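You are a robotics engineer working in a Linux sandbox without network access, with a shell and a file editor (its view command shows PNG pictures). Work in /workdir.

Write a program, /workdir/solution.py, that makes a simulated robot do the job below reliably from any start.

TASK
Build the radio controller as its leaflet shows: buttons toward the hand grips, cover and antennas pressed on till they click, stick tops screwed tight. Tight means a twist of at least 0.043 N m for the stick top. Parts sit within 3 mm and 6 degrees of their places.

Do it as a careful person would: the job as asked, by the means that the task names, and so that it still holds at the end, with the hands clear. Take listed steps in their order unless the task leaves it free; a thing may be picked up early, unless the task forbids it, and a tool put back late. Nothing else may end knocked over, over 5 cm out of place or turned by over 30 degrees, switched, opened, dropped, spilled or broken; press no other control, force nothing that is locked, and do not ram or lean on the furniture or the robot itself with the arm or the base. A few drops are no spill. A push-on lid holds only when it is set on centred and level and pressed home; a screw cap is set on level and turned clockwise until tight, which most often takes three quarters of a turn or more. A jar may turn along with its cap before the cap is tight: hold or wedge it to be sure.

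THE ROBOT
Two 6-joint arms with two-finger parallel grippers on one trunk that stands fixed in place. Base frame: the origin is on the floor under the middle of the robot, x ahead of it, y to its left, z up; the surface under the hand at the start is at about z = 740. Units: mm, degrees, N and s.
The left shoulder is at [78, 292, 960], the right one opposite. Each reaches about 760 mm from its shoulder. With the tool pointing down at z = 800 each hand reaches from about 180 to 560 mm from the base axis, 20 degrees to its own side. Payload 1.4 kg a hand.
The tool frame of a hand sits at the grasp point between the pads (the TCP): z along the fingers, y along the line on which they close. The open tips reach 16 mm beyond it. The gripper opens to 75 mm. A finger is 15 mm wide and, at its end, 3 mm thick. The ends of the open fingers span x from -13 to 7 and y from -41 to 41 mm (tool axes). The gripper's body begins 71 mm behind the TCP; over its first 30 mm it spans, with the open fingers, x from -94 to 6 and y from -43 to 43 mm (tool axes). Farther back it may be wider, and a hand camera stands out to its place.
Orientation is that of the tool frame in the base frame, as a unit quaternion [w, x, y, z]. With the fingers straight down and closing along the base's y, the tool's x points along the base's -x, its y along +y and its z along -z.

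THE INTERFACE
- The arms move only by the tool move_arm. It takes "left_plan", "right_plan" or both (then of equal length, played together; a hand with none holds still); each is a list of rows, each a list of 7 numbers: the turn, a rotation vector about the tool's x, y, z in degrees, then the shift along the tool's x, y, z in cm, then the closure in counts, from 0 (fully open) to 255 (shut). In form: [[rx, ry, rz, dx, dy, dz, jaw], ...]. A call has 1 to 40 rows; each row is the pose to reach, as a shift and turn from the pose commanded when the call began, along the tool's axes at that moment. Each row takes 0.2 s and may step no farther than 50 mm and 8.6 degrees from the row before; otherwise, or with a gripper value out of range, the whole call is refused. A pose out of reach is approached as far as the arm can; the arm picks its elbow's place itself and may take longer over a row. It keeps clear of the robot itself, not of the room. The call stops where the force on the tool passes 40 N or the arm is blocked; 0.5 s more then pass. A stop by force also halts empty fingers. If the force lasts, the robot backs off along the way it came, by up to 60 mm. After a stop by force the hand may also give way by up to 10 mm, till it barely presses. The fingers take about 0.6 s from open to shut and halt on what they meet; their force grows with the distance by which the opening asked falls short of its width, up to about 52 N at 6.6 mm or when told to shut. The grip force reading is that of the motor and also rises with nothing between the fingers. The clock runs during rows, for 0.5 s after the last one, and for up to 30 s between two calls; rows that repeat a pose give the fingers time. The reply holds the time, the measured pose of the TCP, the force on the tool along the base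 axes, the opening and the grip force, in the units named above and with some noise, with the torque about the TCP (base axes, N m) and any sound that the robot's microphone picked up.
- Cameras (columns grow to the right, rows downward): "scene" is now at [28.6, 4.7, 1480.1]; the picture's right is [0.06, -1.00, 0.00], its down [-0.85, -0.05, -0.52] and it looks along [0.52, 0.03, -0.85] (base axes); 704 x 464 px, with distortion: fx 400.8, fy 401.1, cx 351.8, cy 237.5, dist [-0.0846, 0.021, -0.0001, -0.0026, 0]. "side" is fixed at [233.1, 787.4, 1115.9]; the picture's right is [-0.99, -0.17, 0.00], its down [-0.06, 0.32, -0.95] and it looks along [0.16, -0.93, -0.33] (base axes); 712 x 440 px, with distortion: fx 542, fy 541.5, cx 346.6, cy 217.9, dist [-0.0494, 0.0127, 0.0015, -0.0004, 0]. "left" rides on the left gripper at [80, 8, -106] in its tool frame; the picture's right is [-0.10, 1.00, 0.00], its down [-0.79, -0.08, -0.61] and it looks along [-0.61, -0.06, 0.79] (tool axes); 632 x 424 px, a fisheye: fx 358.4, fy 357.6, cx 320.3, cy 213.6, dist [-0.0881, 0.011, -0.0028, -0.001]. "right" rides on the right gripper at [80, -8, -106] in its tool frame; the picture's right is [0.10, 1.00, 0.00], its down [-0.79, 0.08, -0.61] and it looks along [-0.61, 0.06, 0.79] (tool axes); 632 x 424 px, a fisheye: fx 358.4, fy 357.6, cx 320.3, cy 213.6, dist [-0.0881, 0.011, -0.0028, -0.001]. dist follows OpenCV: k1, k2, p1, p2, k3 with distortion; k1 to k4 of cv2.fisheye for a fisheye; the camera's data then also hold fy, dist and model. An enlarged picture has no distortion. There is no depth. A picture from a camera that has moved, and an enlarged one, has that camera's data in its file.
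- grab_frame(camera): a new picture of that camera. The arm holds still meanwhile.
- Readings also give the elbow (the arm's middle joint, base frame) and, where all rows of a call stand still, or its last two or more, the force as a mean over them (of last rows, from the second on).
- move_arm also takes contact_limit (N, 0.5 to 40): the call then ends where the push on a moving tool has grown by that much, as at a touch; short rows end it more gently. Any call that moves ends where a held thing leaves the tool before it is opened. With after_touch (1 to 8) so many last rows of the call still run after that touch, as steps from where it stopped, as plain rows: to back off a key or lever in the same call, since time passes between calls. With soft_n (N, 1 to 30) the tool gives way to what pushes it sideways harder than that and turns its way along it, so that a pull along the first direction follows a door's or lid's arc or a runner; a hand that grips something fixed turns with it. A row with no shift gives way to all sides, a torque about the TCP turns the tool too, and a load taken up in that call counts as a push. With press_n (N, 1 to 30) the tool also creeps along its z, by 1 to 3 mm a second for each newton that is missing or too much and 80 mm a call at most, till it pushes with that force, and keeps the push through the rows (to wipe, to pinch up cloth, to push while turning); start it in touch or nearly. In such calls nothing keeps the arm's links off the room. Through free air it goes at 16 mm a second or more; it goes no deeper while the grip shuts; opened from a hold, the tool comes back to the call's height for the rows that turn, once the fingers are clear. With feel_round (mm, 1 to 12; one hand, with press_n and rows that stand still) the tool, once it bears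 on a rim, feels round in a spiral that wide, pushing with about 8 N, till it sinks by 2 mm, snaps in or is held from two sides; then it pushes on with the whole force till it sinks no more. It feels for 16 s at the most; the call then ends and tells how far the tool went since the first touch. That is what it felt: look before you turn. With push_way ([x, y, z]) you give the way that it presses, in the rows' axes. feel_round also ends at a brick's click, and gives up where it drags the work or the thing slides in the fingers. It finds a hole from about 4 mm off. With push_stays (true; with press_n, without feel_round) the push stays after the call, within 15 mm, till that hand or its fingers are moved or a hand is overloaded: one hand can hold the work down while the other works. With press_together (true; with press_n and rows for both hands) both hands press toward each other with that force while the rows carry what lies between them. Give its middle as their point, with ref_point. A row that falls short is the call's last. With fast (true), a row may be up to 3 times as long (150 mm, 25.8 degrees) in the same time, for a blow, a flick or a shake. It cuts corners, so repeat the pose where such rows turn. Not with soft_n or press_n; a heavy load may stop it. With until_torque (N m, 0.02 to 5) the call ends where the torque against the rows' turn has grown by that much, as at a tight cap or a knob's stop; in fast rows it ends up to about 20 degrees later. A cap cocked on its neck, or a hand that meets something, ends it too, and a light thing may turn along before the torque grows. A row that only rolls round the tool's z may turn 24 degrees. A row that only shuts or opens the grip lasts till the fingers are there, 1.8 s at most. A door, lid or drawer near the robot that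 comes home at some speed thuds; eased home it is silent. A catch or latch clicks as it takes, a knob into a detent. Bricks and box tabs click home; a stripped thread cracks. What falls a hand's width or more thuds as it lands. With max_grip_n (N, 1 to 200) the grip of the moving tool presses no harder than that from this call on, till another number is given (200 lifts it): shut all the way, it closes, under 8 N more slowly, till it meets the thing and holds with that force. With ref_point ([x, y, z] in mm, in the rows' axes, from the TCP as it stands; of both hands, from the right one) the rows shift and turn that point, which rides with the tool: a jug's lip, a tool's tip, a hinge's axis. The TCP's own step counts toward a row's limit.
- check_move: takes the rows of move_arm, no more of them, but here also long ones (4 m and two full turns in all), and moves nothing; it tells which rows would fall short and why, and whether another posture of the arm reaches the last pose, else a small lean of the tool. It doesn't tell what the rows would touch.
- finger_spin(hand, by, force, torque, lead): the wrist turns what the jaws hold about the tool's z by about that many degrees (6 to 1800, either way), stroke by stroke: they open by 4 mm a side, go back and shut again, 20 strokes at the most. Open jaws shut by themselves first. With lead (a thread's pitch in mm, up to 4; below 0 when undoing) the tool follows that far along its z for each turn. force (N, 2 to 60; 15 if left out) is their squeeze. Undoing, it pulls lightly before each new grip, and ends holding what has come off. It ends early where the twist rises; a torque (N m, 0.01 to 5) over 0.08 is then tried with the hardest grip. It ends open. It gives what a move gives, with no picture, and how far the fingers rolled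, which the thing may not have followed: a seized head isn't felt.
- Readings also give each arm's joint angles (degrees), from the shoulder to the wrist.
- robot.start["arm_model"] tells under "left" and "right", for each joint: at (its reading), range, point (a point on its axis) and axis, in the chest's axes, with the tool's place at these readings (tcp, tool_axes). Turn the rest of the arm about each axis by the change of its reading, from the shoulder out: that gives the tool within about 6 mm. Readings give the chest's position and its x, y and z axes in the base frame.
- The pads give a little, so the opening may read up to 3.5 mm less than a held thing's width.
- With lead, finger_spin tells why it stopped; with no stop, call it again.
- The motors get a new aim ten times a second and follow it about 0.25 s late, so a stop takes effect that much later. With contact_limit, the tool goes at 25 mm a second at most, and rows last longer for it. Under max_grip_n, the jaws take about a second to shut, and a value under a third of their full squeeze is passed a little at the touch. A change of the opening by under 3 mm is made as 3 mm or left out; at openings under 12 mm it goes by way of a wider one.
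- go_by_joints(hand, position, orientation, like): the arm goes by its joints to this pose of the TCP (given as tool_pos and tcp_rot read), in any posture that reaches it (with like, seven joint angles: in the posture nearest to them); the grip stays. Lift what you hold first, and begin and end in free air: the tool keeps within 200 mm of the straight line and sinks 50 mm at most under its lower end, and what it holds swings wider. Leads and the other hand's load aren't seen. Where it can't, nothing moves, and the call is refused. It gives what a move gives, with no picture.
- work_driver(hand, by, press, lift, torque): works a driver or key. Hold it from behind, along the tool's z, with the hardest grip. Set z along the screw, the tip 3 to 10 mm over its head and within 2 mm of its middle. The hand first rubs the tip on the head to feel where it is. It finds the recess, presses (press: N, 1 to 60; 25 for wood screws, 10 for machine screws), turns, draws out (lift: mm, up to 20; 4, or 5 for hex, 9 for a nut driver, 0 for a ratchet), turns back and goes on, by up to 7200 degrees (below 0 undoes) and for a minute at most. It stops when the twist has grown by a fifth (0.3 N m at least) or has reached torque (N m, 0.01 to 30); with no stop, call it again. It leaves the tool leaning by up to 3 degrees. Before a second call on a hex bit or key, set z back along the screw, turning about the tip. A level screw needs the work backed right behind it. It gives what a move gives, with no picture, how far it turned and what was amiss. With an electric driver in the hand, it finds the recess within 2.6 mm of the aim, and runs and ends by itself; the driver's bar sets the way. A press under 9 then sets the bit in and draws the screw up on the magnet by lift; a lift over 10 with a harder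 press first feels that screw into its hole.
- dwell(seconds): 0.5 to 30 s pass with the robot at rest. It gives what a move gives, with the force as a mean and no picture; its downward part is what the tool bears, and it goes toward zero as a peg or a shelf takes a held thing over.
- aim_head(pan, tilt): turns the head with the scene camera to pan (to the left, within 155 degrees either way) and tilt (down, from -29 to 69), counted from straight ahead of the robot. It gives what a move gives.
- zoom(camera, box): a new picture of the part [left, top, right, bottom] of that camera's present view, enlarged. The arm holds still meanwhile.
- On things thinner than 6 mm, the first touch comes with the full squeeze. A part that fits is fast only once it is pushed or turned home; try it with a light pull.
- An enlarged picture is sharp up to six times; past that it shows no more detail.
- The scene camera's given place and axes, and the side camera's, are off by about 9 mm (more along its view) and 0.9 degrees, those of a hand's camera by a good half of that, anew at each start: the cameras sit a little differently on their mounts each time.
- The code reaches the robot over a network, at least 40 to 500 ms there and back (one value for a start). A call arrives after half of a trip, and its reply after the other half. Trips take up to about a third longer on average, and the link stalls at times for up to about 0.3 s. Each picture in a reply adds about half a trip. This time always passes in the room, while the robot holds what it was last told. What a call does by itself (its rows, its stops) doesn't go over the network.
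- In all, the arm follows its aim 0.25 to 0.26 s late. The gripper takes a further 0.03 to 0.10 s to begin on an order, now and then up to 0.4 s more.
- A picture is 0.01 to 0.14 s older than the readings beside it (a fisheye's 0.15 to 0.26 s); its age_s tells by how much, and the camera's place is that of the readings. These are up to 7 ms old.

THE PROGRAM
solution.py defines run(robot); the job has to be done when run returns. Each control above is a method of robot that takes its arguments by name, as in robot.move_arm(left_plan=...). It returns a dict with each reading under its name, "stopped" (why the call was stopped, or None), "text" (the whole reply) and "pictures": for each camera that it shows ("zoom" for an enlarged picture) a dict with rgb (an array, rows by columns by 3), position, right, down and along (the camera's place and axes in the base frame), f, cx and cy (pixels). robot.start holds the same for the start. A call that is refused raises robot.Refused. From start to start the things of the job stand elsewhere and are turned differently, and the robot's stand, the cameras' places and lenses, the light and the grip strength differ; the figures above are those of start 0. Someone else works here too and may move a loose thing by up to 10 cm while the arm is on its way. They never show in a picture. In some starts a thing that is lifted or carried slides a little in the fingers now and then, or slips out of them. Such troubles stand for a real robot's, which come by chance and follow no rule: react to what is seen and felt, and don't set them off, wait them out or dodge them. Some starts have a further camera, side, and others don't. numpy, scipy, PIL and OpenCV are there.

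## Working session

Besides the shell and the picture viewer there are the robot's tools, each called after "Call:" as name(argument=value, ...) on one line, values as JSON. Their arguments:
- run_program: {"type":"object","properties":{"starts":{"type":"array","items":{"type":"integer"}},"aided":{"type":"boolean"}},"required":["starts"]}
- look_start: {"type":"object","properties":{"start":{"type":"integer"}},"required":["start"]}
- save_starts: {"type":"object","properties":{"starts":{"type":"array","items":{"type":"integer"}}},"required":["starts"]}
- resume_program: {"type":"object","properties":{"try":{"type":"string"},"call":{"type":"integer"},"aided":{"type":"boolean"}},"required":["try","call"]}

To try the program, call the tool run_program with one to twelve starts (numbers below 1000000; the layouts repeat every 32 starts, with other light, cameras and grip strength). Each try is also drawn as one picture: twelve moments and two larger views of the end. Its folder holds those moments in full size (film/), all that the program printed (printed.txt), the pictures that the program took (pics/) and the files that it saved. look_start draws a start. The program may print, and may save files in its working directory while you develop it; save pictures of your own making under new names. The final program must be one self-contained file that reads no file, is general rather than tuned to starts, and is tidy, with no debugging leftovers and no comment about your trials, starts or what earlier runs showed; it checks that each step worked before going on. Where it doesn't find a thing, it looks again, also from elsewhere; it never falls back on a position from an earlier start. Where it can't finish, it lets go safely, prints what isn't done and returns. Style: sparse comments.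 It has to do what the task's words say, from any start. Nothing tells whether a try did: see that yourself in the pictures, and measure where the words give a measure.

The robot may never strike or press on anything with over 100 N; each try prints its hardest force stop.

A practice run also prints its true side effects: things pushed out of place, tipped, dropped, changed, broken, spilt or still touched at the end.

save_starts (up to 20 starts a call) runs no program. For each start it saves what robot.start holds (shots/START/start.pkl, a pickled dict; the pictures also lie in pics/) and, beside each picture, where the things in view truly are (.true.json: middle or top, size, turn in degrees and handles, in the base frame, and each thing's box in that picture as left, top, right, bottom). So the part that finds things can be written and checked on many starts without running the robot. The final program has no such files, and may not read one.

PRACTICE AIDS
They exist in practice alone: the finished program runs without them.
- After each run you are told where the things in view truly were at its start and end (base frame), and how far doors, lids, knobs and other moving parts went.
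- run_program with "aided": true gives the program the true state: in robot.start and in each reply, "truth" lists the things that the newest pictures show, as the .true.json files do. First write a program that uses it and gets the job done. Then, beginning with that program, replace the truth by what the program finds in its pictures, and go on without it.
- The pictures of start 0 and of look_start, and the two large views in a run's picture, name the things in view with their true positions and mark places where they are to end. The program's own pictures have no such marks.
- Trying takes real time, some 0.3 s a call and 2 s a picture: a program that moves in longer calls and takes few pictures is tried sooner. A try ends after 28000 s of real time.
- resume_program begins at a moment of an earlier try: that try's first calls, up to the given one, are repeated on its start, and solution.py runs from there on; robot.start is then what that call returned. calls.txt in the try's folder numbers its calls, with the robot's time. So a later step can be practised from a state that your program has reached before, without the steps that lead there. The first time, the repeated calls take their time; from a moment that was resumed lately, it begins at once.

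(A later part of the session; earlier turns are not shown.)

```bash
cd /workdir/dev; cat src/k_job.py src/x_log.py src/x_run.py; cat mk.sh
```

```text
# --------------------------------------------------------------------- job

class Step:
    """A part goes to a seat on a base. It first touches `entry` mm above the seat, and may have to click."""

    def __init__(self, title, kind, base, seat, entry, click=False):
        self.title, self.kind, self.base, self.seat, self.entry, self.click = title, kind, base, frame(seat), entry, click


STEPS = ([Step(title, kind, 'shell', (*POCKETS[kind], FLOOR), DECK - FLOOR)
          for title, kind in zip(('red gimbal', 'blue gimbal', 'battery', 'radio module'), POCKETS)]
         + [Step('cover', 'cover', 'shell', (0, 0, DECK), 11, click=True)]
         + [Step(f'top of the {base} stick', 'top', base, (0, 0, SHOULDER + THREAD), STEM_TIP - SHOULDER - THREAD)
            for base in ('red', 'blue')]
         + [Step(f'antenna by the {side} stick', 'antenna', 'shell', (*peg, DECK), 8.8, click=True)
            for side, peg in zip(('red', 'blue'), PEGS)])
LOOKOUTS = ((30, 260), (25, 380, 20), (55, 330), (0, 260), (0, 380, 20), (45, 420, 20), (-25, 300))
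SCREW_GRIP, TIGHT = 25, 0.085


class Job:
    def __init__(self, robot):
        self.world = World(robot.start)
        self.eyes, self.motion = Eyes(robot, self.world), Motion(robot, self.world)
        self.hold = None

    def survey(self):
        world, landmarks = self.world, self.world.things[:2]
        for hand in HANDS:
            self.eyes.calibrate(hand)
        for camera in ('scene', *HANDS):
            self.eyes.scan(camera, landmarks)
        for hand in HANDS:
            with contextlib.suppress(Trouble):
                self.motion.travel(hand, lookout(hand, *LOOKOUTS[0]), 45)
            self.eyes.calibrate(hand)
        for camera in world.cameras:
            if camera != 'side' or not all(t.found for t in world.things):
                self.eyes.scan(camera, landmarks)
        self.seek(world.things[:-1])

    def seek(self, things):
        """Look with every camera, and from one lookout after another, till the things are found."""
        def seen(cameras):
            for camera in cameras:
                if not all(t.found for t in things):
                    self.eyes.scan(camera)
            return all(t.found for t in things)
        if seen(self.world.cameras):
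            return True
        for place, hand in grid(LOOKOUTS, HANDS):
            with contextlib.suppress(Trouble):
                self.park(other(hand))
                self.motion.travel(hand, lookout(hand, *place))
                if seen((hand, 'scene')):
                    return True
        return False

    def park(self, hand):
        goal = berth(self.world, hand)
        if gap_between(self.world.arms[hand].pose(), goal)[0] > 25:
            self.motion.travel(hand, goal)

    def look(self, hand, things, point, radius):
        view = self.eyes.zoom(hand, point, radius)
        return [self.eyes.track(view, thing) for thing in things]

    def inspect(self, hand, part):
        if not self.look(hand, [part], part.middle(), part.shape.radius + 14)[0]:
            if part.parent is self.world.room:
                self.world.lose(part)
            raise Trouble(f'the {part.kind} is not where it was')

    def reach_for(self, part, hold):
        """Bring the open fingers round a part."""
        world, motion, hand, grasp = self.world, self.motion, hold.hand, hold.grasp

        def tool(height):
            return raised(part.pose() @ grasp.T, height)
        world.relabel(part, flat(0, 0, yaw_of(inv(part.pose()) @ hold.pose @ hold.twist), 0))
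        self.park(other(hand))
        self.hold, clear = hold, part.shape.size[2] - grasp.point[2] + 14
        motion.travel(hand, tool(clear + 15), grasp.width + 16)
        before = [t.middle() for t in world.things]
        self.eyes.scan(hand)
        if not part.found or max(norm(t.middle() - p) for t, p in zip(world.things, before)) > 12:
            raise Trouble('things have been moved')
        for height in (min(clear, 30), 0):
            world.jostle(part, 1.5, 1.5)
            self.inspect(hand, part)
            motion.follow(hand, [Space(world, hand).eased(tool(height))], gap=grasp.width + 10)
        self.inspect(hand, part)
        for _ in range(2):
            say('before grip', offset(tool(0), world.arms[hand].pose()))
            if gap_between(world.arms[hand].pose(), tool(0))[0] > 1.5:
                motion.follow(hand, [tool(0)])

    def take(self, part, hold):
        arm = self.world.arms[hold.hand]
        self.reach_for(part, hold)
        self.motion.grip(hold.hand, 0)
        if not -5 < arm.gap - hold.grasp.width < 2:
            raise Trouble(f'the fingers missed the {part.kind}')
        self.world.pinch(part, arm, hold.grasp.point)
        self.motion.rise(hold.hand, 22)
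        self.inspect(hold.hand, part)
        say('held', offset(hold.grasp.T, inv(part.T)), arm.gap)

    def let_go(self, part, hold, spare):
        self.motion.grip(hold.hand, hold.grasp.width + spare)
        self.motion.rise(hold.hand, part.shape.size[2] - hold.grasp.point[2] + 22)

    def set_down(self, part, hold):
        world, motion, hand = self.world, self.motion, hold.hand

        def tool(height):
            return raised(hold.pose @ hold.twist, height) @ inv(part.T)
        motion.travel(hand, tool(20))
        self.inspect(hand, part)
        motion.follow(hand, [tool(-1.5)], 6, free=False)
        T = part.pose()
        world.stand(part, flat(*T[:2, 3], yaw_of(T)), 2, 2)
        self.let_go(part, hold, 10)

    def insert(self, part, hold, step):
        world, motion, hand, shell = self.world, self.motion, hold.hand, self.world.shell
        base, seat, entry = world.all(step.base)[0], step.seat @ hold.twist, step.entry

        def tool(height):
            return raised(base.pose() @ seat, height) @ inv(part.T)

        def error():
            return offset(base.pose() @ seat, part.pose())

        def look(radius=max(part.shape.radius + 15, 60)):
            point = (part.pose()[:3, 3] + apply(base.pose() @ seat, (0, 0, entry + 10))) / 2
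            near = [t for t in world.with_parts(shell) if t is not part and norm(t.middle() - point) < 100]
            *fits, fit = self.look(hand, near + [part], point, radius)
            if not any(fits):
                world.lose(shell)
                raise Trouble('the shell is not where it was')
            return fit
        motion.travel(hand, tool(entry + (35 if part.kind == 'cover' else 22)))
        world.jostle(shell, 1.5, 1)
        look(100)
        for _ in range(4):
            for height in (9, 3):
                motion.follow(hand, [tool(entry + height)], 8)
                e = error()
                look()
                say('hover', height, e, error(), np.sqrt(np.diag(world.expect(base, part)[1])))
            for _ in range(3):
                if norm(error()[:2]) > 0.7:
                    motion.follow(hand, [tool(entry + 2.5)])
                    say('again', error())
            motion.follow(hand, [tool(entry - 7)], 3, free=False)
            say('in', error(), world.arms[hand].force)
            if error()[2] < entry - 2.5:
                motion.follow(hand, [tool(-2)], 3, free=False)
                say('down', error(), world.arms[hand].force)
            world.jostle(shell, 0.5, 0.3)
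            look()
            say('seen', error())
            if error()[2] < entry - 2.5 and self.push_home(part, hand, step):
                break
        else:
            raise Trouble(f'the {step.title} does not go home')
        world.put(part, shell, inv(shell.pose()) @ base.pose() @ seat, spread_of(1.5, 2))
        self.let_go(part, hold, 4 if part.shape.period else 9)
        world.jostle(shell, 1, 0.6)
        fit = look()
        say('RESULT', part.kind, error())
        if not fit or norm(error()[:3]) > 2 or lean_of(part.pose()) > 4:
            raise Trouble(f'the {step.title} is not in its seat')
        part.built = True

    def push_home(self, part, hand, step):
        home = not step.click
        for force in (8, 16, 22, 28, 33) if step.click else (4,):
            reply = self.motion.press(hand, part.middle(), force)
            say('press', force, self.world.arms[hand].force, part.pose()[:3, 3])
            if 'snap' in reply['text'] or 'click' in reply['text']:
                home = True
                break
        self.motion.press(hand, part.middle(), 0.5)
        return home

    def screw(self, top, base):
        """Turn a stick top clockwise, stroke by stroke, till it is down and the fingers slip on it."""
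        world, motion = self.world, self.motion
        hold, sweep = Planner(world, top).strokes()
        say('STROKES', hold.hand, hold.grasp.tilt, sweep, hold.cost)
        hand, angles = hold.hand, np.linspace(0, -sweep, sweep // 5 + 1)
        self.reach_for(top, hold)
        yaw = yaw_of(top.pose())

        def tool(angle):
            T = top.pose()
            return flat(*T[:2, 3], yaw + angle, T[2, 3] - 0.5) @ hold.grasp.T

        def left():
            return (inv(base.pose()) @ top.pose())[2, 3] - SHOULDER
        turned = looked = 0
        while turned < 360 * (THREAD / PITCH + 4):
            motion.grip(hand, 0, SCREW_GRIP)
            if not -4 < world.arms[hand].gap - hold.grasp.width < 2:
                raise Trouble('the fingers missed the stick top')
            motion.follow(hand, map(tool, angles[1:]), free=False)
            turned += sweep
            twist = motion.twist(hand, top.middle())
            top.T = raised(top.T, -np.clip(left(), 0, PITCH * sweep / 360))
            motion.grip(hand, hold.grasp.width + 8)
            if twist > TIGHT or turned - looked > 400:
                looked = turned
                world.jostle(world.shell, 1, 1)
                world.loosen(top, spread_of((0.3, 0.3, 0.8), 0.3))
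                self.look(hand, [world.shell, world.all('cover')[0], base, top], top.middle(), 55)
            say('stroke', turned, round(twist, 3), round(left(), 2), world.arms[hand].force)
            if twist > TIGHT and left() < 1.2:
                self.let_go(top, hold, 9)
                return
            motion.follow(hand, map(tool, angles[-2::-1]))
        raise Trouble('the stick top does not get tight')

    def recover(self, part):
        """After trouble, see whether the part is still in the fingers, and draw the hand back."""
        world, hold = self.world, self.hold
        if hold is None:
            return
        part.mishaps.append(hold)
        arm = world.arms[hold.hand]
        if part.parent is arm and arm.gap < 6 or part.parent is world.shell and not part.built:
            world.lose(part)
        with contextlib.suppress(Trouble):
            if part.parent is not arm and arm.gap > 6:
                self.motion.grip(hold.hand, arm.gap + 8)
            self.motion.rise(hold.hand, np.clip(TABLE + 100 - arm.pose()[2, 3], 5, 60))

    def build(self, step):
        world, base = self.world, self.world.all(step.base)[0]
        goal = apply(base.pose(), step.seat[:3, 3])
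        part = min((t for t in world.all(step.kind) if not t.built), key=lambda t: (not t.found, norm(t.middle() - goal)))
        for _ in range(10):
            if not self.seek([world.shell, part]):
                raise Trouble(f"the {part.kind if world.shell.found else 'shell'} is not to be seen")
            try:
                if not part.built:
                    self.advance(part, step, base)
                if part.built and part.kind == 'top':
                    self.screw(part, base)
                if part.built:
                    return
            except Trouble as trouble:
                print(f'{step.title}: {trouble}')
                say('TROUBLE', trouble)
                self.recover(part)
        raise Trouble('too many tries')

    def advance(self, part, step, base):
        """Bring a part to its seat, or else to a place from where it can be brought there."""
        held = None
        if isinstance(part.parent, Arm):
            held = Hold(0, part.parent.hand, copy.copy(self.hold.grasp), None, None)
            held.grasp.T = inv(part.T)
        take, leave, final = Planner(self.world, part).plan(base.pose() @ step.seat, held)
        say('PLAN', part.kind, take.hand, take.grasp.tilt, take.grasp.width, final, take.cost, leave.cost)
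        if not held:
            self.take(part, take)
        self.park(other(take.hand))
        self.hold = leave
        if final:
            self.insert(part, leave, step)
        else:
            self.set_down(part, leave)

    def retire(self):
        for hand in HANDS:
            with contextlib.suppress(Trouble):
                self.park(hand)


def run(robot):
    job, todo = Job(robot), list(STEPS)
    try:
        job.survey()
        while todo:
            job.build(todo[0])
            todo.pop(0)
    except Trouble as trouble:
        print(f'Stopped: {trouble}')
    job.retire()
    print('Not done: ' + ', '.join(step.title for step in todo) if todo else 'The controller is built.')


import pickle, time, traceback, sys
np.set_printoptions(precision=2,suppress=True,linewidth=170)
_LOG=open('log.txt','w'); _CALLS=[]
def say(*a):
    print(f'[{len(_CALLS)}]',*a,file=_LOG); _LOG.flush()
def notes(r): return [t for t in r['text'].split('\n') if not t.startswith(('left_','right_','chest','t:','head')) and 'joints allow' not in t]
def _slim(r):
    r=dict(r); r['pictures']={k:dict(p,rgb=cv2.imencode('.png',p['rgb'])[1]) for k,p in (r.get('pictures') or {}).items()}; return r
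class Tap:
    def __init__(s,robot): s._r=robot; s.start=robot.start; s.Refused=robot.Refused; s._f=open('calls.pkl','wb'); pickle.dump(('start',{},_slim(robot.start)),s._f)
    def __getattr__(s,name):
        def call(**k):
            try: r=getattr(s._r,name)(**k)
            except s.Refused as e: say('REFUSED',name,e); pickle.dump((name,k,str(e)),s._f); raise
            _CALLS.append(name); pickle.dump((name,k,_slim(r)),s._f); s._f.flush()
            if name not in('zoom','grab_frame') and notes(r): say('NOTE',name,notes(r))
            return r
        return call
def _wrap(cls,name,fmt):
    f=getattr(cls,name)
    def g(self,*a,**k):
        t=time.process_time(); r=f(self,*a,**k); m=fmt(self,r,*a,**k)
        if m: say(name,m,f'{time.process_time()-t:.1f}s')
        return r
    setattr(cls,name,g)
def _fit(f): return 'none' if f is None else f'e{f.edges:.2f} c{f.colour:.2f} seen{f.seen:.2f}'
def _at(t): T=t.pose(); return f'{T[:3,3]} yaw {yaw_of(T):.1f} lean {lean_of(T):.1f}'
_wrap(Eyes,'match',lambda s,r,v,t,st,reach,*a:f'   {t.kind} n{len(st)} r{reach:.0f} {_fit(r)}' if not convincing(r,0.62) or len(a)<2 else None)
_wrap(Eyes,'track',lambda s,r,v,t:f'{t.kind} {_fit(r)} {_at(t)}')
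_wrap(Eyes,'identify',lambda s,r,v,t,*a:f'{t.kind} {r} {_at(t)}')
_wrap(Eyes,'calibrate',lambda s,r,h:f'{h} {r} {s.world.cameras[h].T[:3,3]}')
_wrap(Eyes,'scan',lambda s,r,n,*a:f'{n} missing {[t.kind for t in s.world.things if not t.found]} leaflet {s.leaflet_score:.2f}')
_run=run
def run(robot):
    try: _run(Tap(robot))
    except Exception: say(traceback.format_exc()); print(traceback.format_exc().splitlines()[-1])
#!/bin/bash
# mk.sh [extra files]: concatenates the sources into solution.py
cd /workdir/dev; cat src/[a-w]_*.py "$@" > ../solution.py; python3 -m py_compile ../solution.py && wc -l ../solution.py; rm -rf ../__pycache__
```

```bash
cd /workdir/dev; cat lib.py fakeworld.py t12.py t10.py replay.py snap.py tr.py t21.py ed.py; ls; ls ../runs
```

```text
import glob,os,pickle,time,sys
for f in sorted(glob.glob('/workdir/dev/src/[a-w]_*.py')): exec(compile(open(f).read(),f,'exec'))
exec(open('/workdir/dev/vis.py').read())
np.set_printoptions(precision=2,suppress=True,linewidth=170)
from mont import mont
from common import truth,start,ab
KIND={'SH':'shell','R':'red','B':'blue','Y':'battery','O':'module','t':'top','C':'cover','a':'antenna','P':'strip','L':'leaflet'}
def true_poses(s):
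    out=[]; seen=[]
    for q in [s%32]+[x for x in (32,33,34,35,39,40,52,59,61,64,1000,1001,5002) if x%32==s%32]:
        for t in truth(q):
            if t['name'] not in ab: continue
            k=KIND[ab[t['name']]]
            if any(k==k2 and norm(np.subtract(c,t['centre']))<5 for k2,c in seen): continue
            seen.append((k,t['centre']))
            out.append((k,flat(*t['centre'][:2],t['yaw'])@frame({'shell':(0,3,0),'leaflet':(0,-95,0),'antenna':(0,0,8)}.get(k,(0,0,0)))))
    return out
def fake_world(s):
    w=World(start(s%32))
    for k,T in true_poses(s): w.stand([t for t in w.all(k)+[w.leaflet] if not t.found][0],T,1,1)
    nut=[t for q in [s%32]+[x for x in (39,40,52,59,61) if x%32==s%32] for t in truth(q) if t['name']=='brass thumb nut']
    nut=nut or [dict(yaw=-45,centre=[250,460,746])]
    yaw=nut[0]['yaw']; R=turn((0,0,yaw)); n=min(nut,key=lambda t:np.dot(t['centre'],R[:,1]))
    w.table=frame(np.r_[n['centre'][:2],TABLE],R); P=apply(inv(w.table),TABLE_SPOTS)
    w.mat=(P[:,0]>105)&(P[:,0]<765)&(P[:,1]>-325)&(P[:,1]<400)
    return w
exec(open('lib.py').read()); exec(open('fakeworld.py').read())
SE=[('red',(-46,0,0,FLOOR)),('blue',(46,0,0,FLOOR)),('battery',(0,0,90,FLOOR)),('module',(0,43,0,FLOOR)),('cover',(0,0,0,DECK)),('top',(-46,0,0,45)),('top',(46,0,0,45)),('antenna',(-54,43,0,DECK)),('antenna',(54,43,0,DECK))]
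def chain_plan(w,t,p):
    o=t.kind[:3]+':'
    for i in range(4):
        r=Planner(w,t).plan(w.shell.pose()@flat(*p))
        if not r: return o+'XXX'
        a,b,fin=r; g=a.grasp
        o+=f'{a.hand[0]}{g.tilt}'+(f'~{g.skew}' if g.slack else '')+('!' if a.spare<5 else '')+(f'/{lean_of(b.twist):.0f}' if lean_of(b.twist)>1 else '')+('' if fin else '>')
        if fin: return o
        w.stand(t,b.pose,1,1)
    return o+'LOOP'
if __name__=='__main__':
  for s in map(int,sys.argv[1:]):
    w=fake_world(s); out=[]; t0=time.time()
    for k,p in SE:
        c=[t for t in w.all(k) if not t.built and t.found]
        t=min(c,key=lambda t:min(norm(t.middle()-b) for b in BASE.values()))
        out.append(chain_plan(w,t,p)); w.put(t,w.shell,flat(*p),np.eye(6)); t.built=True
    print(s,' '.join(out),f'{time.time()-t0:.0f}s',flush=True)
exec(open('lib.py').read()); exec(open('src/x_log.py').read()); _LOG=sys.stdout
class Fake:
    def __init__(s,st): s.start=st
    def grab_frame(s,camera): return s.start
    def zoom(s,camera,box):
        p=s.start['pictures'][camera]; K=np.array([[p['f'],0,p['cx']],[0,p['fy'],p['cy']],[0,0,1]])
        c=np.array([[box[i],box[j]] for i in(0,2) for j in(1,3)],float)[None]
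        n=(cv2.fisheye.undistortPoints if p['model']=='fisheye' else cv2.undistortPoints)(c,K,p['dist']).reshape(-1,2)
        f=min(400/np.ptp(n,axis=0).max(),900); c=200-f*(n.max(0)+n.min(0))/2; u,v=np.meshgrid(np.arange(400)-c[0],np.arange(400)-c[1])
        w=distort(p,np.dstack([u,v,0*u+f])).reshape(400,400,2).astype('f4')
        return dict(pictures=dict(zoom=dict(rgb=cv2.remap(p['rgb'],w,None,cv2.INTER_CUBIC),f=f,cx=c[0],cy=c[1])))
r=Fake(start(int(sys.argv[1]))); w=World(r.start); e=Eyes(r,w)
for h in HANDS: e.calibrate(h)
for c in ('scene','left','right'): e.scan(c)
# replay(run_dir, upto): re-run the current src against the recorded replies; returns the job at that call
class Done(BaseException): pass
class Refused(Exception): pass
def load_calls(d):
    out=[]
    with open(f'/workdir/runs/{d}/calls.pkl','rb') as f:
        while True:
            try: out.append(pickle.load(f))
            except EOFError: return out
def fat(r):
    r=dict(r); r['pictures']={k:dict(p,rgb=cv2.imdecode(p['rgb'],1)) for k,p in r['pictures'].items()}; return r
class Replay:
    Refused=Refused
    def __init__(s,d,upto=None):
        s.calls=load_calls(d); s.start=fat(s.calls[0][2]); s.k=0; s.upto=upto or len(s.calls)-1
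    def __getattr__(s,name):
        def call(**k):
            if s.k>=s.upto: raise Done()
            s.k+=1; n,a,r=s.calls[s.k]
            if n!=name: print('diverged at',s.k,n,name); raise Done()
            if isinstance(r,str): raise Refused(r)
            return fat(r)
        return call
def replay(d,upto=None):
    src=open(f'/workdir/runs/{d}/solution.py').read().replace("open('log.txt','w')","open('/tmp/log.txt','w')").replace("open('calls.pkl','wb')","open('/dev/null','wb')")
    g={}; exec(compile(src,d,'exec'),g); jobs=[]; init=g['Job'].__init__
    def i2(self,*a): init(self,*a); jobs.append(self)
    g['Job'].__init__=i2
    try: g['run'](Replay(d,upto))
    except Done: pass
    jobs[0].g=g; return jobs[0]
exec(open('lib.py').read()); exec(open('replay.py').read())
import base64,zlib
d,k=sys.argv[1],int(sys.argv[2]); j=replay(d,k); w=j.world
st=dict(j.eyes.robot.start); st.pop('truth',None); st['pictures']={n:dict(p,rgb=np.zeros_like(p['rgb'])) for n,p in st['pictures'].items()}
nodes=[w.room]+w.nodes
plain=lambda o:{a:v for a,v in vars(o).items() if isinstance(v,(int,float,bool,str,np.ndarray,np.generic,type(None),slice))}
data=dict(start=st,nodes=[(plain(n),nodes.index(n.parent) if n.parent else None) for n in nodes],world=plain(w),gains=j.eyes.gains,eyes=plain(j.eyes),aim=j.motion.aim,jaw=j.motion.jaw)
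open('/tmp/x_state.py','w').write(f'''

def restore(robot):
    import base64,zlib
    D=pickle.loads(zlib.decompress(base64.b64decode({base64.b64encode(zlib.compress(pickle.dumps(data)))!r})))
    robot.start=D['start']; j=Job(robot); w=j.world; nodes=[w.room]+w.nodes
    for n,(v,p) in zip(nodes,D['nodes']):
        vars(n).update(v); n.parent=None if p is None else nodes[p]; n.links=None
    vars(w).update(D['world']); vars(j.eyes).update(D['eyes']); j.eyes.gains=D['gains']; j.motion.aim=D['aim']; j.motion.jaw=D['jaw']
    return j
''')
# tr.py run a b names: truth per call
exec(open('lib.py').read()); exec(open('replay.py').read())
C=load_calls(sys.argv[1]); last={}
for k in range(int(sys.argv[2]),min(len(C),int(sys.argv[3])+1)):
    n,a,r=C[k]
    if isinstance(r,str): continue
    o=[]
    for t in r.get('truth') or []:
        if t['name'] in ab and ab[t['name']] in sys.argv[4].split(','):
            key=ab[t['name']]; v=(tuple(np.round(t['centre'],0)),round(t['yaw']))
            if v not in last.setdefault(key,[])[-2 if key in 'ta' else -1:]:
                last[key].append(v); o.append(f"{key} {np.array(t['centre'])} {t['yaw']} sz{t.get('size')}")
    if o: print(k,n,f"t={r.get('t',0):.0f}",'; '.join(o))
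# overlay the expected shapes on the picture of a call
exec(open('lib.py').read()); exec(open('replay.py').read())
ims=[]
for a in sys.argv[2:]:
    d,k=a.split(':'); k=int(k); j=replay(d,k-1); g=j.g; w=j.world; n,kw,r=load_calls(d)[k]; r=fat(r)
    pic=r['pictures']['zoom'] if n=='zoom' else g['straighten'](r['pictures'][kw['camera']])
    v=j.eyes.view(kw['camera'],pic); im=v.rgb[...,::-1].copy()
    for t in w.things:
        if t.placed:
            T=w.relative(v.camera,t)[0]; pts=t.shape.outline(inv(T)[:3,3])[0]
            for u in v.pixels(apply(T,pts)):
                if abs(u).max()<2000: cv2.circle(im,tuple(int(x) for x in u),1,(0,255,0),-1)
    if kw['camera'] in HANDS:
        arm=w.arms[kw['camera']]; T=w.relative(v.camera,arm)[0]
        for u in v.pixels(apply(T,g['fingertips_shape'](arm.gap).edges[:,:3])): cv2.circle(im,tuple(int(x) for x in u),1,(0,0,255),-1)
        print(a,'joints',arm.joints,'errors',arm.errors,'sd',np.sqrt(np.diag(w.P))[arm.at],'cam',v.camera.pose()[:3,3],'age',pic.get('age_s'))
    ims.append(cv2.resize(im,(520,520)))
cv2.imwrite('/workdir/view/'+sys.argv[1],np.hstack(ims))
def sub(f,a,b):
    p='/workdir/dev/src/'+f; s=open(p).read(); assert s.count(a)==1,(f,a,s.count(a)); open(p,'w').write(s.replace(a,b))
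def cut(f,a,b,new):
    p='/workdir/dev/src/'+f; s=open(p).read(); i=s.index(a); k=s.index(b,i) if b else len(s); open(p,'w').write(s[:i]+new+s[k:])
common.py
e1.py
e2.py
e3.py
e4.py
e5.py
e6.py
e7.py
ed.py
fakeworld.py
fits.pkl
fits2.pkl
lib.py
log.txt
mk.sh
mont.py
plot.py
pmodels.py
replay.py
show.py
snap.py
src
t1.py
t10.py
t11.py
t12.py
t13.py
t14.py
t15.py
t16.py
t17.py
t18.py
t19.py
t2.py
t20.py
t21.py
t22.py
t23.py
t24.py
t25.py
t26.py
t3.py
t4.py
t5.py
t6.py
t7.py
t8.py
t9.py
tr.py
vis.py
003_start0
005_start28
006_start10
006_start28
006_start5
007_start0
007_start10
007_start23
007_start31
008_start0
008_start23
008_start31
009_start0
009_start1
009_start12
009_start13
009_start15
009_start26
009_start5
009_start7
010_start0
010_start13
010_start7
011_start0
011_start31
012_start0
013_start15
013_start31
014_start31
015_start31
016_start0
016_start15
016_start31
017_start0
017_start10
017_start11
017_start14
017_start15
017_start16
017_start17
017_start3
017_start4
017_start5
017_start6
017_start9
```

```bash
cd /workdir; grep -v "match\|as a mean" runs/017_start10/log.txt | sed -n 25,140p | cut -c1-190
```

```text
[27] track cover e0.94 c1.00 seen1.41 [274.12  62.81 739.99] yaw -36.9 lean 0.0 0.0s
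[28] track blue e0.92 c0.99 seen1.00 [384.03 217.64 740.  ] yaw 34.2 lean 0.0 0.0s
[28] scan scene missing [] leaflet 1.31 0.3s
[30] track cover e0.91 c1.00 seen1.41 [274.12  62.8  740.  ] yaw -36.9 lean 0.0 0.1s
[30] scan right missing [] leaflet 1.31 0.2s
[32] track shell e0.90 c0.99 seen1.71 [449.65  72.99 740.01] yaw -39.2 lean 0.0 0.1s
[33] track cover e0.93 c1.00 seen1.40 [274.08  62.53 740.  ] yaw -36.9 lean 0.0 0.0s
[33] scan left missing [] leaflet 1.31 0.4s
[33] PLAN red left 0 40 True 0.11666666666666667 0.8668069254556969
[36] scan left missing [] leaflet 1.31 0.1s
[37] track red e0.92 c0.98 seen1.00 [326.55 154.69 740.  ] yaw 34.4 lean 0.0 0.1s
[39] track red e0.91 c1.00 seen1.00 [325.99 153.96 740.  ] yaw 34.2 lean 0.0 0.1s
[41] track red e0.84 c1.00 seen1.00 [325.74 153.81 740.  ] yaw 34.3 lean 0.0 0.1s
[41] before grip [ 0.57  1.15  0.86  0.02 -0.04 -0.2 ]
[42] before grip [ 0.97 -0.37  0.45 -0.04  0.24  0.3 ]
[45] track red e0.82 c1.00 seen0.87 [325.14 153.79 761.18] yaw 34.1 lean 0.1 0.1s
[45] held [-0.01  0.01  1.01 -0.06  0.32  0.12] 38.9
[47] track shell e0.86 c0.99 seen0.79 [449.28  71.91 740.01] yaw -39.6 lean 0.0 0.1s
[47] track red e0.81 c1.00 seen0.87 [413.87 103.53 776.77] yaw -39.2 lean 0.3 0.0s
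[49] track shell e0.85 c1.00 seen0.67 [449.23  71.71 740.01] yaw -39.5 lean 0.0 0.1s
[49] track red e0.85 c1.00 seen0.87 [413.26 102.21 765.08] yaw -39.6 lean 0.3 0.0s
[49] hover 9 [-1.04 -0.83 19.52 -0.07  0.2   0.05] [-1.16  0.65 20.17  0.1   0.26 -0.08] [0.14 0.16 0.24 0.31 0.23 0.22]
[51] track shell e0.84 c1.00 seen0.55 [449.28  71.64 740.01] yaw -39.5 lean 0.0 0.1s
[51] track red e0.85 c1.00 seen0.87 [411.28 101.46 756.91] yaw -39.5 lean 0.4 0.0s
[51] hover 3 [-1.69 -1.3  12.19 -0.14  0.31  0.02] [-2.3  -1.13 12.   -0.09  0.42 -0.06] [0.13 0.12 0.21 0.27 0.2  0.2 ]
[52] again [ 0.3   0.51 13.12 -0.12 -0.1   0.04]
[53] in [-0.43 -0.8   2.72  0.08 -0.25  0.06] [-0.1  1.1  0. ]
[54] down [-0.36  0.39  0.03 -0.15  0.29 -0.03] [-2.5  1.1  0.9]
[55] track shell e0.86 c1.00 seen0.62 [449.46  71.88 740.01] yaw -39.3 lean 0.0 0.1s
[55] track red e0.84 c1.00 seen0.75 [413.35 100.99 744.96] yaw -39.5 lean 0.3 0.0s
[55] seen [-0.38 -0.38  0.04 -0.12  0.3  -0.21]
[56] press 4 [-4.1  1.7  3.6] [412.95 101.18 744.28]
[60] track shell e0.83 c1.00 seen1.02 [449.1   71.78 740.01] yaw -39.4 lean 0.0 0.1s
[60] track red e0.91 c1.00 seen0.89 [413.53 100.83 745.02] yaw -39.4 lean 0.4 0.0s
[60] RESULT red [ 0.07 -0.12  0.11  0.21  0.36 -0.05]
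[60] PLAN blue left 0 40 True 0.11666666666666667 0.8668069254557373
[62] scan left missing [] leaflet 1.31 0.1s
[63] track blue e0.91 c1.00 seen1.00 [383.73 216.51 739.99] yaw 34.2 lean 0.0 0.1s
[65] track blue e0.90 c1.00 seen1.00 [383.39 216.62 739.98] yaw 34.3 lean 0.0 0.1s
[67] track blue e0.82 c0.98 seen1.00 [383.18 216.26 739.98] yaw 34.2 lean 0.0 0.1s
[67] before grip [-0.36  0.83 -1.04 -0.23  0.1  -0.02]
[67] before grip [-0.36  0.83 -1.04 -0.23  0.1  -0.02]
[70] track blue e0.81 c0.93 seen0.87 [383.45 215.99 762.93] yaw 34.3 lean 0.6 0.1s
[70] held [-0.88 -0.   -0.58 -0.01  0.37  0.31] 38.9
[72] track shell e0.89 c0.97 seen1.11 [448.87  70.05 740.01] yaw -39.4 lean 0.0 0.1s
[72] track red e0.88 c1.00 seen0.45 [413.39  99.05 744.83] yaw -39.5 lean 0.2 0.0s
[72] track blue e0.74 c0.91 seen0.87 [483.06  43.97 773.82] yaw 50.5 lean 0.8 0.0s
[74] track shell e0.88 c1.00 seen0.78 [448.89  69.96 740.02] yaw -39.4 lean 0.0 0.1s
[74] track red none [413.41  98.89 744.81] yaw -39.5 lean 0.2 0.0s
[74] track blue e0.78 c0.85 seen0.87 [485.6   41.99 764.74] yaw 50.5 lean 0.1 0.0s
[74] hover 9 [ 1.33  0.   19.85  0.1  -0.03 -0.06] [ 1.71 -0.12 19.84  0.03 -0.1  -0.04] [0.15 0.14 0.26 0.29 0.25 0.22]
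[76] track shell e0.88 c0.76 seen0.76 [449.17  70.26 740.02] yaw -39.3 lean 0.0 0.1s
[76] track red none [413.65  99.13 744.81] yaw -39.4 lean 0.2 0.0s
[76] track blue e0.79 c0.92 seen0.87 [485.    42.81 759.05] yaw 50.6 lean 0.1 0.0s
[76] hover 3 [ 2.89  1.3  13.56  0.03 -0.09  0.16] [ 1.49  0.89 14.14 -0.08 -0.   -0.03] [0.13 0.12 0.24 0.26 0.22 0.19]
[77] again [ 1.26  0.16 14.72 -0.05 -0.1   0.18]
[78] again [ 0.59 -1.11 13.7  -0.46 -0.09 -0.01]
[79] again [ 0.37 -0.39 12.73 -0.26 -0.04 -0.11]
[80] in [-0.18  0.    3.91 -0.45  0.03  0.03] [0.8 0.1 0.6]
[81] down [-0.78 -0.19  0.47 -0.25  0.08 -0.05] [ 5.  -2.  -0.1]
[82] track shell e0.90 c1.00 seen0.57 [449.12  69.77 740.02] yaw -39.4 lean 0.0 0.1s
[82] track red none [413.62  98.66 744.81] yaw -39.5 lean 0.2 0.0s
[82] track blue e0.77 c0.87 seen0.76 [484.58  40.96 745.1 ] yaw 50.6 lean 0.2 0.0s
[82] seen [ 0.22  0.31  0.19 -0.21  0.06 -0.01]
[83] press 4 [0.3 0.2 3.9] [484.73  42.52 743.64]
[87] track shell e0.84 c1.00 seen0.96 [449.18  70.28 740.02] yaw -39.3 lean 0.0 0.1s
[87] track red none [413.63  99.1  744.81] yaw -39.4 lean 0.2 0.0s
[87] track blue e0.90 c1.00 seen0.89 [484.61  41.43 745.09] yaw 50.9 lean 0.3 0.0s
[87] RESULT blue [0.1  0.31 0.19 0.   0.26 0.16]
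[87] PLAN battery left 30 30 True 0.5612073098438444 1.8663546723536406
[90] track battery none [559.35 -23.51 740.  ] yaw -146.3 lean 0.0 0.1s
[91] track module e0.89 c1.00 seen1.00 [ 496.78 -166.78  739.77] yaw 121.2 lean 0.2 0.1s
[92] track antenna e0.91 c0.84 seen1.00 [634.1   25.48 748.29] yaw -0.0 lean 0.9 0.1s
[93] identify battery False [559.21 -23.48 740.  ] yaw -146.2 lean 0.0 0.1s
[93] scan left missing ['battery'] leaflet 1.31 0.6s
[93] TROUBLE things have been moved
[97] identify battery False [559.21 -23.48 740.  ] yaw -146.2 lean 0.0 0.1s
[97] scan scene missing ['battery'] leaflet 1.31 0.2s
[99] track top e0.71 c1.00 seen1.00 [522.47 144.27 740.  ] yaw -0.0 lean 0.0 0.0s
[100] identify battery False [559.21 -23.48 740.  ] yaw -146.2 lean 0.0 0.1s
[100] scan right missing ['battery'] leaflet 1.31 0.2s
[102] track module e0.93 c1.00 seen1.00 [ 504.36 -173.93  739.79] yaw 122.7 lean 0.4 0.1s
[103] identify battery True [560.32 -26.41 739.99] yaw 34.0 lean 0.0 0.1s
[103] scan left missing [] leaflet 1.31 0.3s
[103] PLAN battery right 23 46 True 0.4087291235352864 2.433101939219156
[106] scan right missing [] leaflet 1.31 0.1s
[107] track battery e0.97 c1.00 seen1.00 [560.18 -25.04 739.99] yaw 33.8 lean 0.0 0.1s
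[109] track battery e0.96 c1.00 seen1.00 [559.58 -24.53 739.99] yaw 33.8 lean 0.0 0.1s
[111] track battery e0.93 c0.99 seen1.00 [559.45 -24.6  739.99] yaw 33.8 lean 0.0 0.1s
[111] before grip [ 1.58  0.98  1.   -0.23  0.57 -0.13]
[112] before grip [ 1.35  0.97  2.42 -0.1   0.18  0.05]
[116] track battery e0.92 c0.97 seen0.78 [557.96 -25.96 759.23] yaw 33.7 lean 0.3 0.1s
[116] held [ 2.3  -0.03  1.48 -0.06  0.72 -0.05] 45.1
[118] track shell e0.78 c1.00 seen0.93 [449.64  71.11 740.03] yaw -39.3 lean 0.0 0.1s
[118] track red e0.91 c1.00 seen0.88 [414.14 100.21 744.78] yaw -39.5 lean 0.2 0.0s
[118] track blue e0.66 c1.00 seen0.18 [485.12  42.77 744.49] yaw 51.0 lean 0.6 0.0s
[118] track battery e0.88 c1.00 seen0.78 [446.71  69.36 774.32] yaw -39.2 lean 0.3 0.0s
[120] track shell e0.85 c1.00 seen0.57 [449.97  70.91 740.04] yaw -39.3 lean 0.0 0.1s
[120] track red e0.92 c1.00 seen0.87 [414.56  99.88 744.75] yaw -39.5 lean 0.1 0.0s
[120] track blue e0.76 c0.65 seen0.46 [485.51  42.34 744.62] yaw 50.9 lean 0.3 0.0s
[120] track battery e0.94 c1.00 seen0.78 [448.34  72.09 764.47] yaw -39.2 lean 0.3 0.0s
[120] hover 9 [ 0.51  0.53 19.63  0.29  0.13  0.06] [-2.   -0.21 19.53  0.19  0.29  0.22] [0.18 0.11 0.14 0.25 0.19 0.32]
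[122] track shell e0.85 c1.00 seen0.52 [450.04  71.37 740.03] yaw -39.4 lean 0.0 0.1s
[122] track red e0.92 c1.00 seen0.87 [414.64 100.26 744.73] yaw -39.5 lean 0.1 0.0s
[122] track blue e0.75 c0.81 seen0.61 [485.57  42.71 744.64] yaw 50.9 lean 0.3 0.0s
[122] track battery e0.93 c0.96 seen0.76 [449.13  70.85 756.57] yaw -39.3 lean 0.0 0.0s
[122] hover 3 [-1.89 -0.01 11.37  0.17 -0.01  0.01] [-0.4  -0.99 11.64 -0.02  0.03  0.06] [0.15 0.1  0.13 0.22 0.16 0.29]
[123] again [ 0.19 -0.84 15.67 -0.08  0.02  0.05]
[124] again [-0.05  1.07 15.57  0.23 -0.    0.04]
[125] again [ 0.14 -0.51 11.4   0.18 -0.01  0.03]
[126] in [ 0.62  0.19  6.04 -0.03 -0.12  0.01] [ 0.   1.3 -0.5]
[127] down [-0.92  0.08  2.18 -0.18 -0.02  0.1 ] [-5.3 -6.2  1.3]
[128] track shell e0.86 c1.00 seen0.46 [449.8   71.57 740.03] yaw -39.3 lean 0.0 0.1s
[128] track red e0.90 c1.00 seen0.87 [414.41 100.5  744.73] yaw -39.5 lean 0.1 0.0s
[128] track blue e0.75 c0.54 seen0.72 [485.3   43.03 744.67] yaw 50.9 lean 0.4 0.0s
[128] track battery e0.91 c0.99 seen0.48 [449.65  71.64 746.54] yaw -39.3 lean 0.2 0.0s
```

```bash
cd /workdir; grep -v "match\|as a mean" runs/017_start10/log.txt | sed -n 141,175p | cut -c1-190; echo; grep -h "press\|RESULT\|seen \[" runs/017_start9/log.txt | cut -c1-140 | head -70
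```

```text
[128] seen [-0.08 -0.13  1.61 -0.21  0.1   0.02]
[129] press 4 [-1.9 -3.5  4. ] [450.05  71.26 746.03]
[133] track shell e0.86 c1.00 seen0.63 [450.34  71.12 740.04] yaw -39.3 lean 0.0 0.1s
[133] track red e0.92 c0.93 seen0.88 [415.1  100.19 744.73] yaw -39.5 lean 0.1 0.0s
[133] track blue e0.78 c0.88 seen0.84 [486.    42.67 744.68] yaw 50.9 lean 0.3 0.0s
[133] track battery e0.95 c1.00 seen0.70 [451.1   71.83 747.44] yaw -39.7 lean 6.6 0.0s
[133] RESULT battery [ 0.15  0.8   2.5   6.63 -0.43 -0.33]
[133] TROUBLE the battery is not in its seat
[136] scan scene missing ['battery'] leaflet 1.31 0.1s
[137] scan right missing ['battery'] leaflet 1.31 0.1s
[139] track cover e0.91 c1.00 seen1.41 [274.24  61.35 740.03] yaw -36.9 lean 0.0 0.1s
[139] scan left missing ['battery'] leaflet 1.31 0.2s
[141] track antenna e0.88 c0.85 seen0.75 [671.81  -5.94 748.  ] yaw -0.0 lean 0.0 0.1s
[142] track top e0.74 c1.00 seen1.00 [522.86 144.37 740.  ] yaw -0.0 lean 0.0 0.0s
[143] track top none [ 396.9  -122.08  740.  ] yaw -0.0 lean 0.0 0.1s
[143] scan side missing ['battery'] leaflet 1.31 0.3s
[146] scan left missing ['battery'] leaflet 1.31 0.1s
[147] scan scene missing ['battery'] leaflet 1.31 0.1s
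[150] scan right missing ['battery'] leaflet 1.31 0.1s
[151] scan scene missing ['battery'] leaflet 1.31 0.1s
[155] track antenna e0.92 c0.82 seen0.74 [671.86  -6.09 748.  ] yaw -0.0 lean 0.0 0.1s
[155] scan left missing ['battery'] leaflet 1.31 0.2s
[156] scan scene missing ['battery'] leaflet 1.31 0.1s
[160] track antenna e0.91 c0.82 seen1.00 [671.79  -6.32 748.  ] yaw -0.0 lean 0.0 0.1s
[161] track antenna e0.85 c0.80 seen1.00 [632.62  30.17 748.39] yaw -0.0 lean 0.7 0.1s
[161] scan right missing ['battery'] leaflet 1.31 0.3s
[162] scan scene missing ['battery'] leaflet 1.31 0.1s
[166] track antenna e0.92 c0.95 seen1.00 [671.84  -7.12 747.98] yaw -0.0 lean 0.0 0.1s
[166] scan left missing ['battery'] leaflet 1.31 0.2s
[167] scan scene missing ['battery'] leaflet 1.31 0.1s
[171] track antenna e0.92 c0.93 seen1.00 [671.87  -7.22 747.98] yaw -0.0 lean 0.0 0.1s
[172] track antenna e0.93 c0.86 seen0.76 [633.42  30.41 748.12] yaw -0.0 lean 0.7 0.1s
[172] scan right missing ['battery'] leaflet 1.31 0.3s
[173] scan scene missing ['battery'] leaflet 1.31 0.1s
[177] track top e0.68 c1.00 seen1.00 [ 396.71 -122.98  739.99] yaw -0.0 lean 0.0 0.1s

[67] seen [ 0.12  0.27  0.64 -0.04  0.01  0.02]
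[68] press 4 [2.8 0.  4.7] [456.88 253.14 744.86]
[72] RESULT red [ 0.1   0.31  0.02  0.04 -0.16 -0.12]
[93] seen [-3.96  0.11 10.27  0.01  0.88 -0.08]
[102] seen [ 6.1   1.05 10.74  0.06 -1.3  -0.04]
[110] seen [-0.14 -0.13  0.25  0.02  0.16 -0.09]
[111] press 4 [ 1.  -0.8  4.3] [380.65 199.89 744.62]
[115] RESULT blue [-0.32  0.04  0.04 -0.2   0.4  -0.26]
[139] seen [ 0.17 -0.25 -0.17 -0.02 -0.11  0.03]
[140] press 4 [-0.8  0.1  4.8] [418.37 226.83 743.75]
[144] RESULT battery [-0.4   0.34 -0.14 -0.19 -0.05 -0.02]
[174] seen [ 0.29  0.2   0.   -0.11 -0.06 -0.15]
[175] press 4 [ 0.2 -0.3  6. ] [442.43 191.52 743.73]
[179] RESULT module [ 0.28  0.25 -0.11  0.76  0.09  0.72]
[231] seen [ 0.1   0.45  1.12  0.24  0.04 -0.06]
[232] press 8 [-0.1  1.1  9. ] [419.   226.73 755.41]
[233] press 16 [ 1.8  1.7 16. ] [419.21 226.99 753.98]
[234] press 22 [-3.3  2.1 22.1] [418.56 226.93 751.75]
[238] RESULT cover [-0.13  0.38 -0.24  0.17  0.08 -0.05]
[262] seen [ 0.05 -0.29  0.47 -0.07 -0.08  0.12]
[263] press 4 [ 0.8 -0.6  5.5] [457.53 253.77 784.81]
[267] RESULT top [ 0.34 -0.32  0.32 -0.05 -0.11  0.01]
[383] seen [ 0.18  0.13  0.14  0.08 -0.06 -0.01]
[384] press 4 [-1.   0.8  4.7] [382.2  200.56 784.35]
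[388] RESULT top [-0.08 -0.12 -0.18  0.35 -0.49 -0.  ]
[479] seen [0.   0.13 1.77 0.17 0.06 0.01]
[480] press 8 [ 1.3 -0.8  9.5] [487.88 223.34 755.64]
[481] press 16 [ 0.1  0.4 16.4] [485.88 223.85 752.66]
[485] RESULT antenna [ 0.05  0.13  0.4  -0.01 -0.31  0.  ]
[506] seen [-0.56  0.06  2.39 -0.19  0.29 -0.16]
[507] press 8 [-1.2  1.2  8.9] [399.01 160.49 756.93]
[508] press 16 [-0.8 -0.7 17.5] [397.63 160.8  754.36]
[512] RESULT antenna [ 0.38  0.26  0.47 -0.02 -0.51  0.  ]
```

```bash
cd /workdir; for s in 3 9; do echo == $s; grep "PLAN\|TROUBLE\|RESULT\|STROKES\|NOTE\|held \[" runs/017_start$s/log.txt | grep -v "as a mean" | cut -c1-200 | head -60; done
```

```text
== 3
[34] PLAN red left 0 40 True 0.11666666666666667 0.8668069254557775
[46] held [-0.1   0.02  0.18  0.   -0.16  0.12] 39.0
[61] RESULT red [-0.38 -0.33 -0.21 -0.11  0.03  0.17]
[61] PLAN blue left 0 40 True 0.11666666666666667 0.8668069254557775
[71] held [0.39 0.05 1.14 0.08 0.42 0.34] 38.9
[87] RESULT blue [-0.28 -0.01 -0.09  0.04  0.01  0.41]
[87] PLAN battery right 36 30 False 0.8118735697825674 0.7567953886189752
[98] held [ 1.08  0.1   0.33  0.07 -0.4  -0.1 ] 28.8
[103] PLAN battery right 0 46 True 0.11144444444444446 0.9347199571397827
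[115] held [-0.    0.05  1.32  0.01 -0.05 -0.03] 45.0
[153] TROUBLE the battery does not go home
[154] PLAN battery right 0 46 False 0 0.11144444444444446
[159] PLAN battery left 0 30 True 0.11144444444444446 0.9347199571397398
[169] NOTE move_arm ['stopped in row 5 (left hand): the held thing left the tool; the commanded pose is now the measured one']
[169] TROUBLE the left arm stopped: stopped in row 5 (left hand): the held thing left the tool; the commanded pose is now the measured one
[172] PLAN battery left 0 46 True 0.11144444732974461 0.9347199571397827
[182] held [ 0.65  0.    1.34 -0.16  0.14  0.04] 45.1
[198] RESULT battery [ 0.01  0.24 -0.21  0.02  0.09 -0.02]
[198] PLAN module left 0 14 True 0.143478985547977 0.16132746039496937
[208] held [-0.1  -0.01 -1.01 -0.3  -0.03  0.15] 13.0
[224] RESULT module [-0.26 -0.18 -0.   -0.46  0.28  0.52]
[224] PLAN cover right -24 58 False 0.3584209435022819 0.3552105822580519
[235] held [-0.62  0.11  0.87  0.19 -0.36 -0.08] 57.2
[235] TROUBLE the right arm has no clear way
[236] PLAN cover right -24 58 False 0 0.4172432207769501
[236] TROUBLE the right arm has no clear way
[237] PLAN cover right -24 58 False 0 0.36584434913985936
[237] TROUBLE the right arm has no clear way
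[238] PLAN cover right -24 58 False 0 0.3658615882842503
[238] TROUBLE the right arm has no clear way
[239] PLAN cover right -24 58 False 0 0.4184581937031544
[239] TROUBLE the right arm has no clear way
[240] PLAN cover right -24 58 False 0 0.6040926416852392
[240] TROUBLE the right arm has no clear way
[241] PLAN cover right -24 58 False 0 0.42399506034498075
[241] TROUBLE the right arm has no clear way
[242] PLAN cover right -24 58 False 0 0.9172497293898376
[242] TROUBLE the right arm has no clear way
[243] PLAN cover right -24 58 False 0 0.975696579213162
[243] TROUBLE the right arm has no clear way
[244] PLAN cover right -24 58 False 0 0.9184581937031545
[244] TROUBLE the right arm has no clear way
== 9
[46] PLAN red left -12 40 True 0.32912488009964663 0.9760067548329804
[57] held [ 1.51 -0.04  1.49 -0.46  0.29  0.26] 38.9
[72] RESULT red [ 0.1   0.31  0.02  0.04 -0.16 -0.12]
[72] PLAN blue left 0 40 True 0.11666666666666667 0.8668069254557373
[81] NOTE move_arm ['stopped in row 5 (left hand): the held thing left the tool; the commanded pose is now the measured one']
[81] TROUBLE the left arm stopped: stopped in row 5 (left hand): the held thing left the tool; the commanded pose is now the measured one
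[82] PLAN blue left 0 40 True 0 1.1619795081345472
[115] RESULT blue [-0.32  0.04  0.04 -0.2   0.4  -0.26]
[115] PLAN battery left -12 30 True 0.18918183436032526 1.0443885966718027
[127] held [ 0.27  0.03 -3.22 -0.15  0.03  0.33] 29.0
[144] RESULT battery [-0.4   0.34 -0.14 -0.19 -0.05 -0.02]
[144] PLAN module left 30 44 True 0.5939004109452651 1.1301770588902302
[149] TROUBLE things have been moved
[151] PLAN module left 30 44 True 0.5987794522200384 1.1299530890276714
[163] held [ 2.69  0.02  0.15 -0.02 -1.29  0.  ] 42.9
[179] RESULT module [ 0.28  0.25 -0.11  0.76  0.09  0.72]
[179] PLAN cover left 0 58 False 0.06333333333333334 0.06333333333333334
[189] held [0.35 0.05 0.51 0.01 0.14 0.01] 57.1
[190] NOTE move_arm ['stopped in row 11 (left hand): the held thing left the tool; the commanded pose is now the measured one']
[190] TROUBLE the left arm stopped: stopped in row 11 (left hand): the held thing left the tool; the commanded pose is now the measured one
[193] PLAN cover right 8 58 False 0.09744700385923671 0.09744700385923671
[206] held [ 2.64  0.05  1.24  0.03  0.48 -0.14] 57.1
[211] PLAN cover left 0 58 True 0.06333333333333334 0.9829129038505056
[222] held [-1.02  0.08 -0.2  -0.02  0.04  0.17] 57.1
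[234] NOTE move_arm ['heard: snap']
[238] RESULT cover [-0.13  0.38 -0.24  0.17  0.08 -0.05]
[238] PLAN top left 30 15 True 1.233757775214798 1.0062273113437583
[251] held [ 0.88  0.06 -1.26 -0.22 -0.32  0.2 ] 13.3
[267] RESULT top [ 0.34 -0.32  0.32 -0.05 -0.11  0.01]
[267] STROKES left 0 210 1.0006825732592168
[342] NOTE move_arm ['stopped in row 17 (left hand): the held thing left the tool; the commanded pose is now the measured one']
[342] TROUBLE the left arm stopped: stopped in row 17 (left hand): the held thing left the tool; the commanded pose is now the measured one
[343] STROKES left -12 210 1.1372972732012272
[363] PLAN top left -12 15 True 0.14717359292846768 0.160964347328114
[373] held [-0.56  0.03  1.26 -0.18  0.59  0.11] 13.3
[388] RESULT top [-0.08 -0.12 -0.18  0.35 -0.49 -0.  ]
[388] STROKES left 0 210 1.0001796762611515
[457] PLAN antenna left 0 13.5 True 0.2851851851851852 0.2851851851851852
[467] held [-0.33 -0.2  -0.02 -1.07  0.64  0.15] 11.6
[481] NOTE move_arm ['heard: snap']
[485] RESULT antenna [ 0.05  0.13  0.4  -0.01 -0.31  0.  ]
[485] PLAN antenna left -12 13.5 True 0.3684925032986368 0.374454153267468
[496] held [-0.31 -0.05  1.01 -0.07  0.16  0.07] 11.6
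[508] NOTE move_arm ['heard: snap']
[512] RESULT antenna [ 0.38  0.26  0.47 -0.02 -0.51  0.  ]
```

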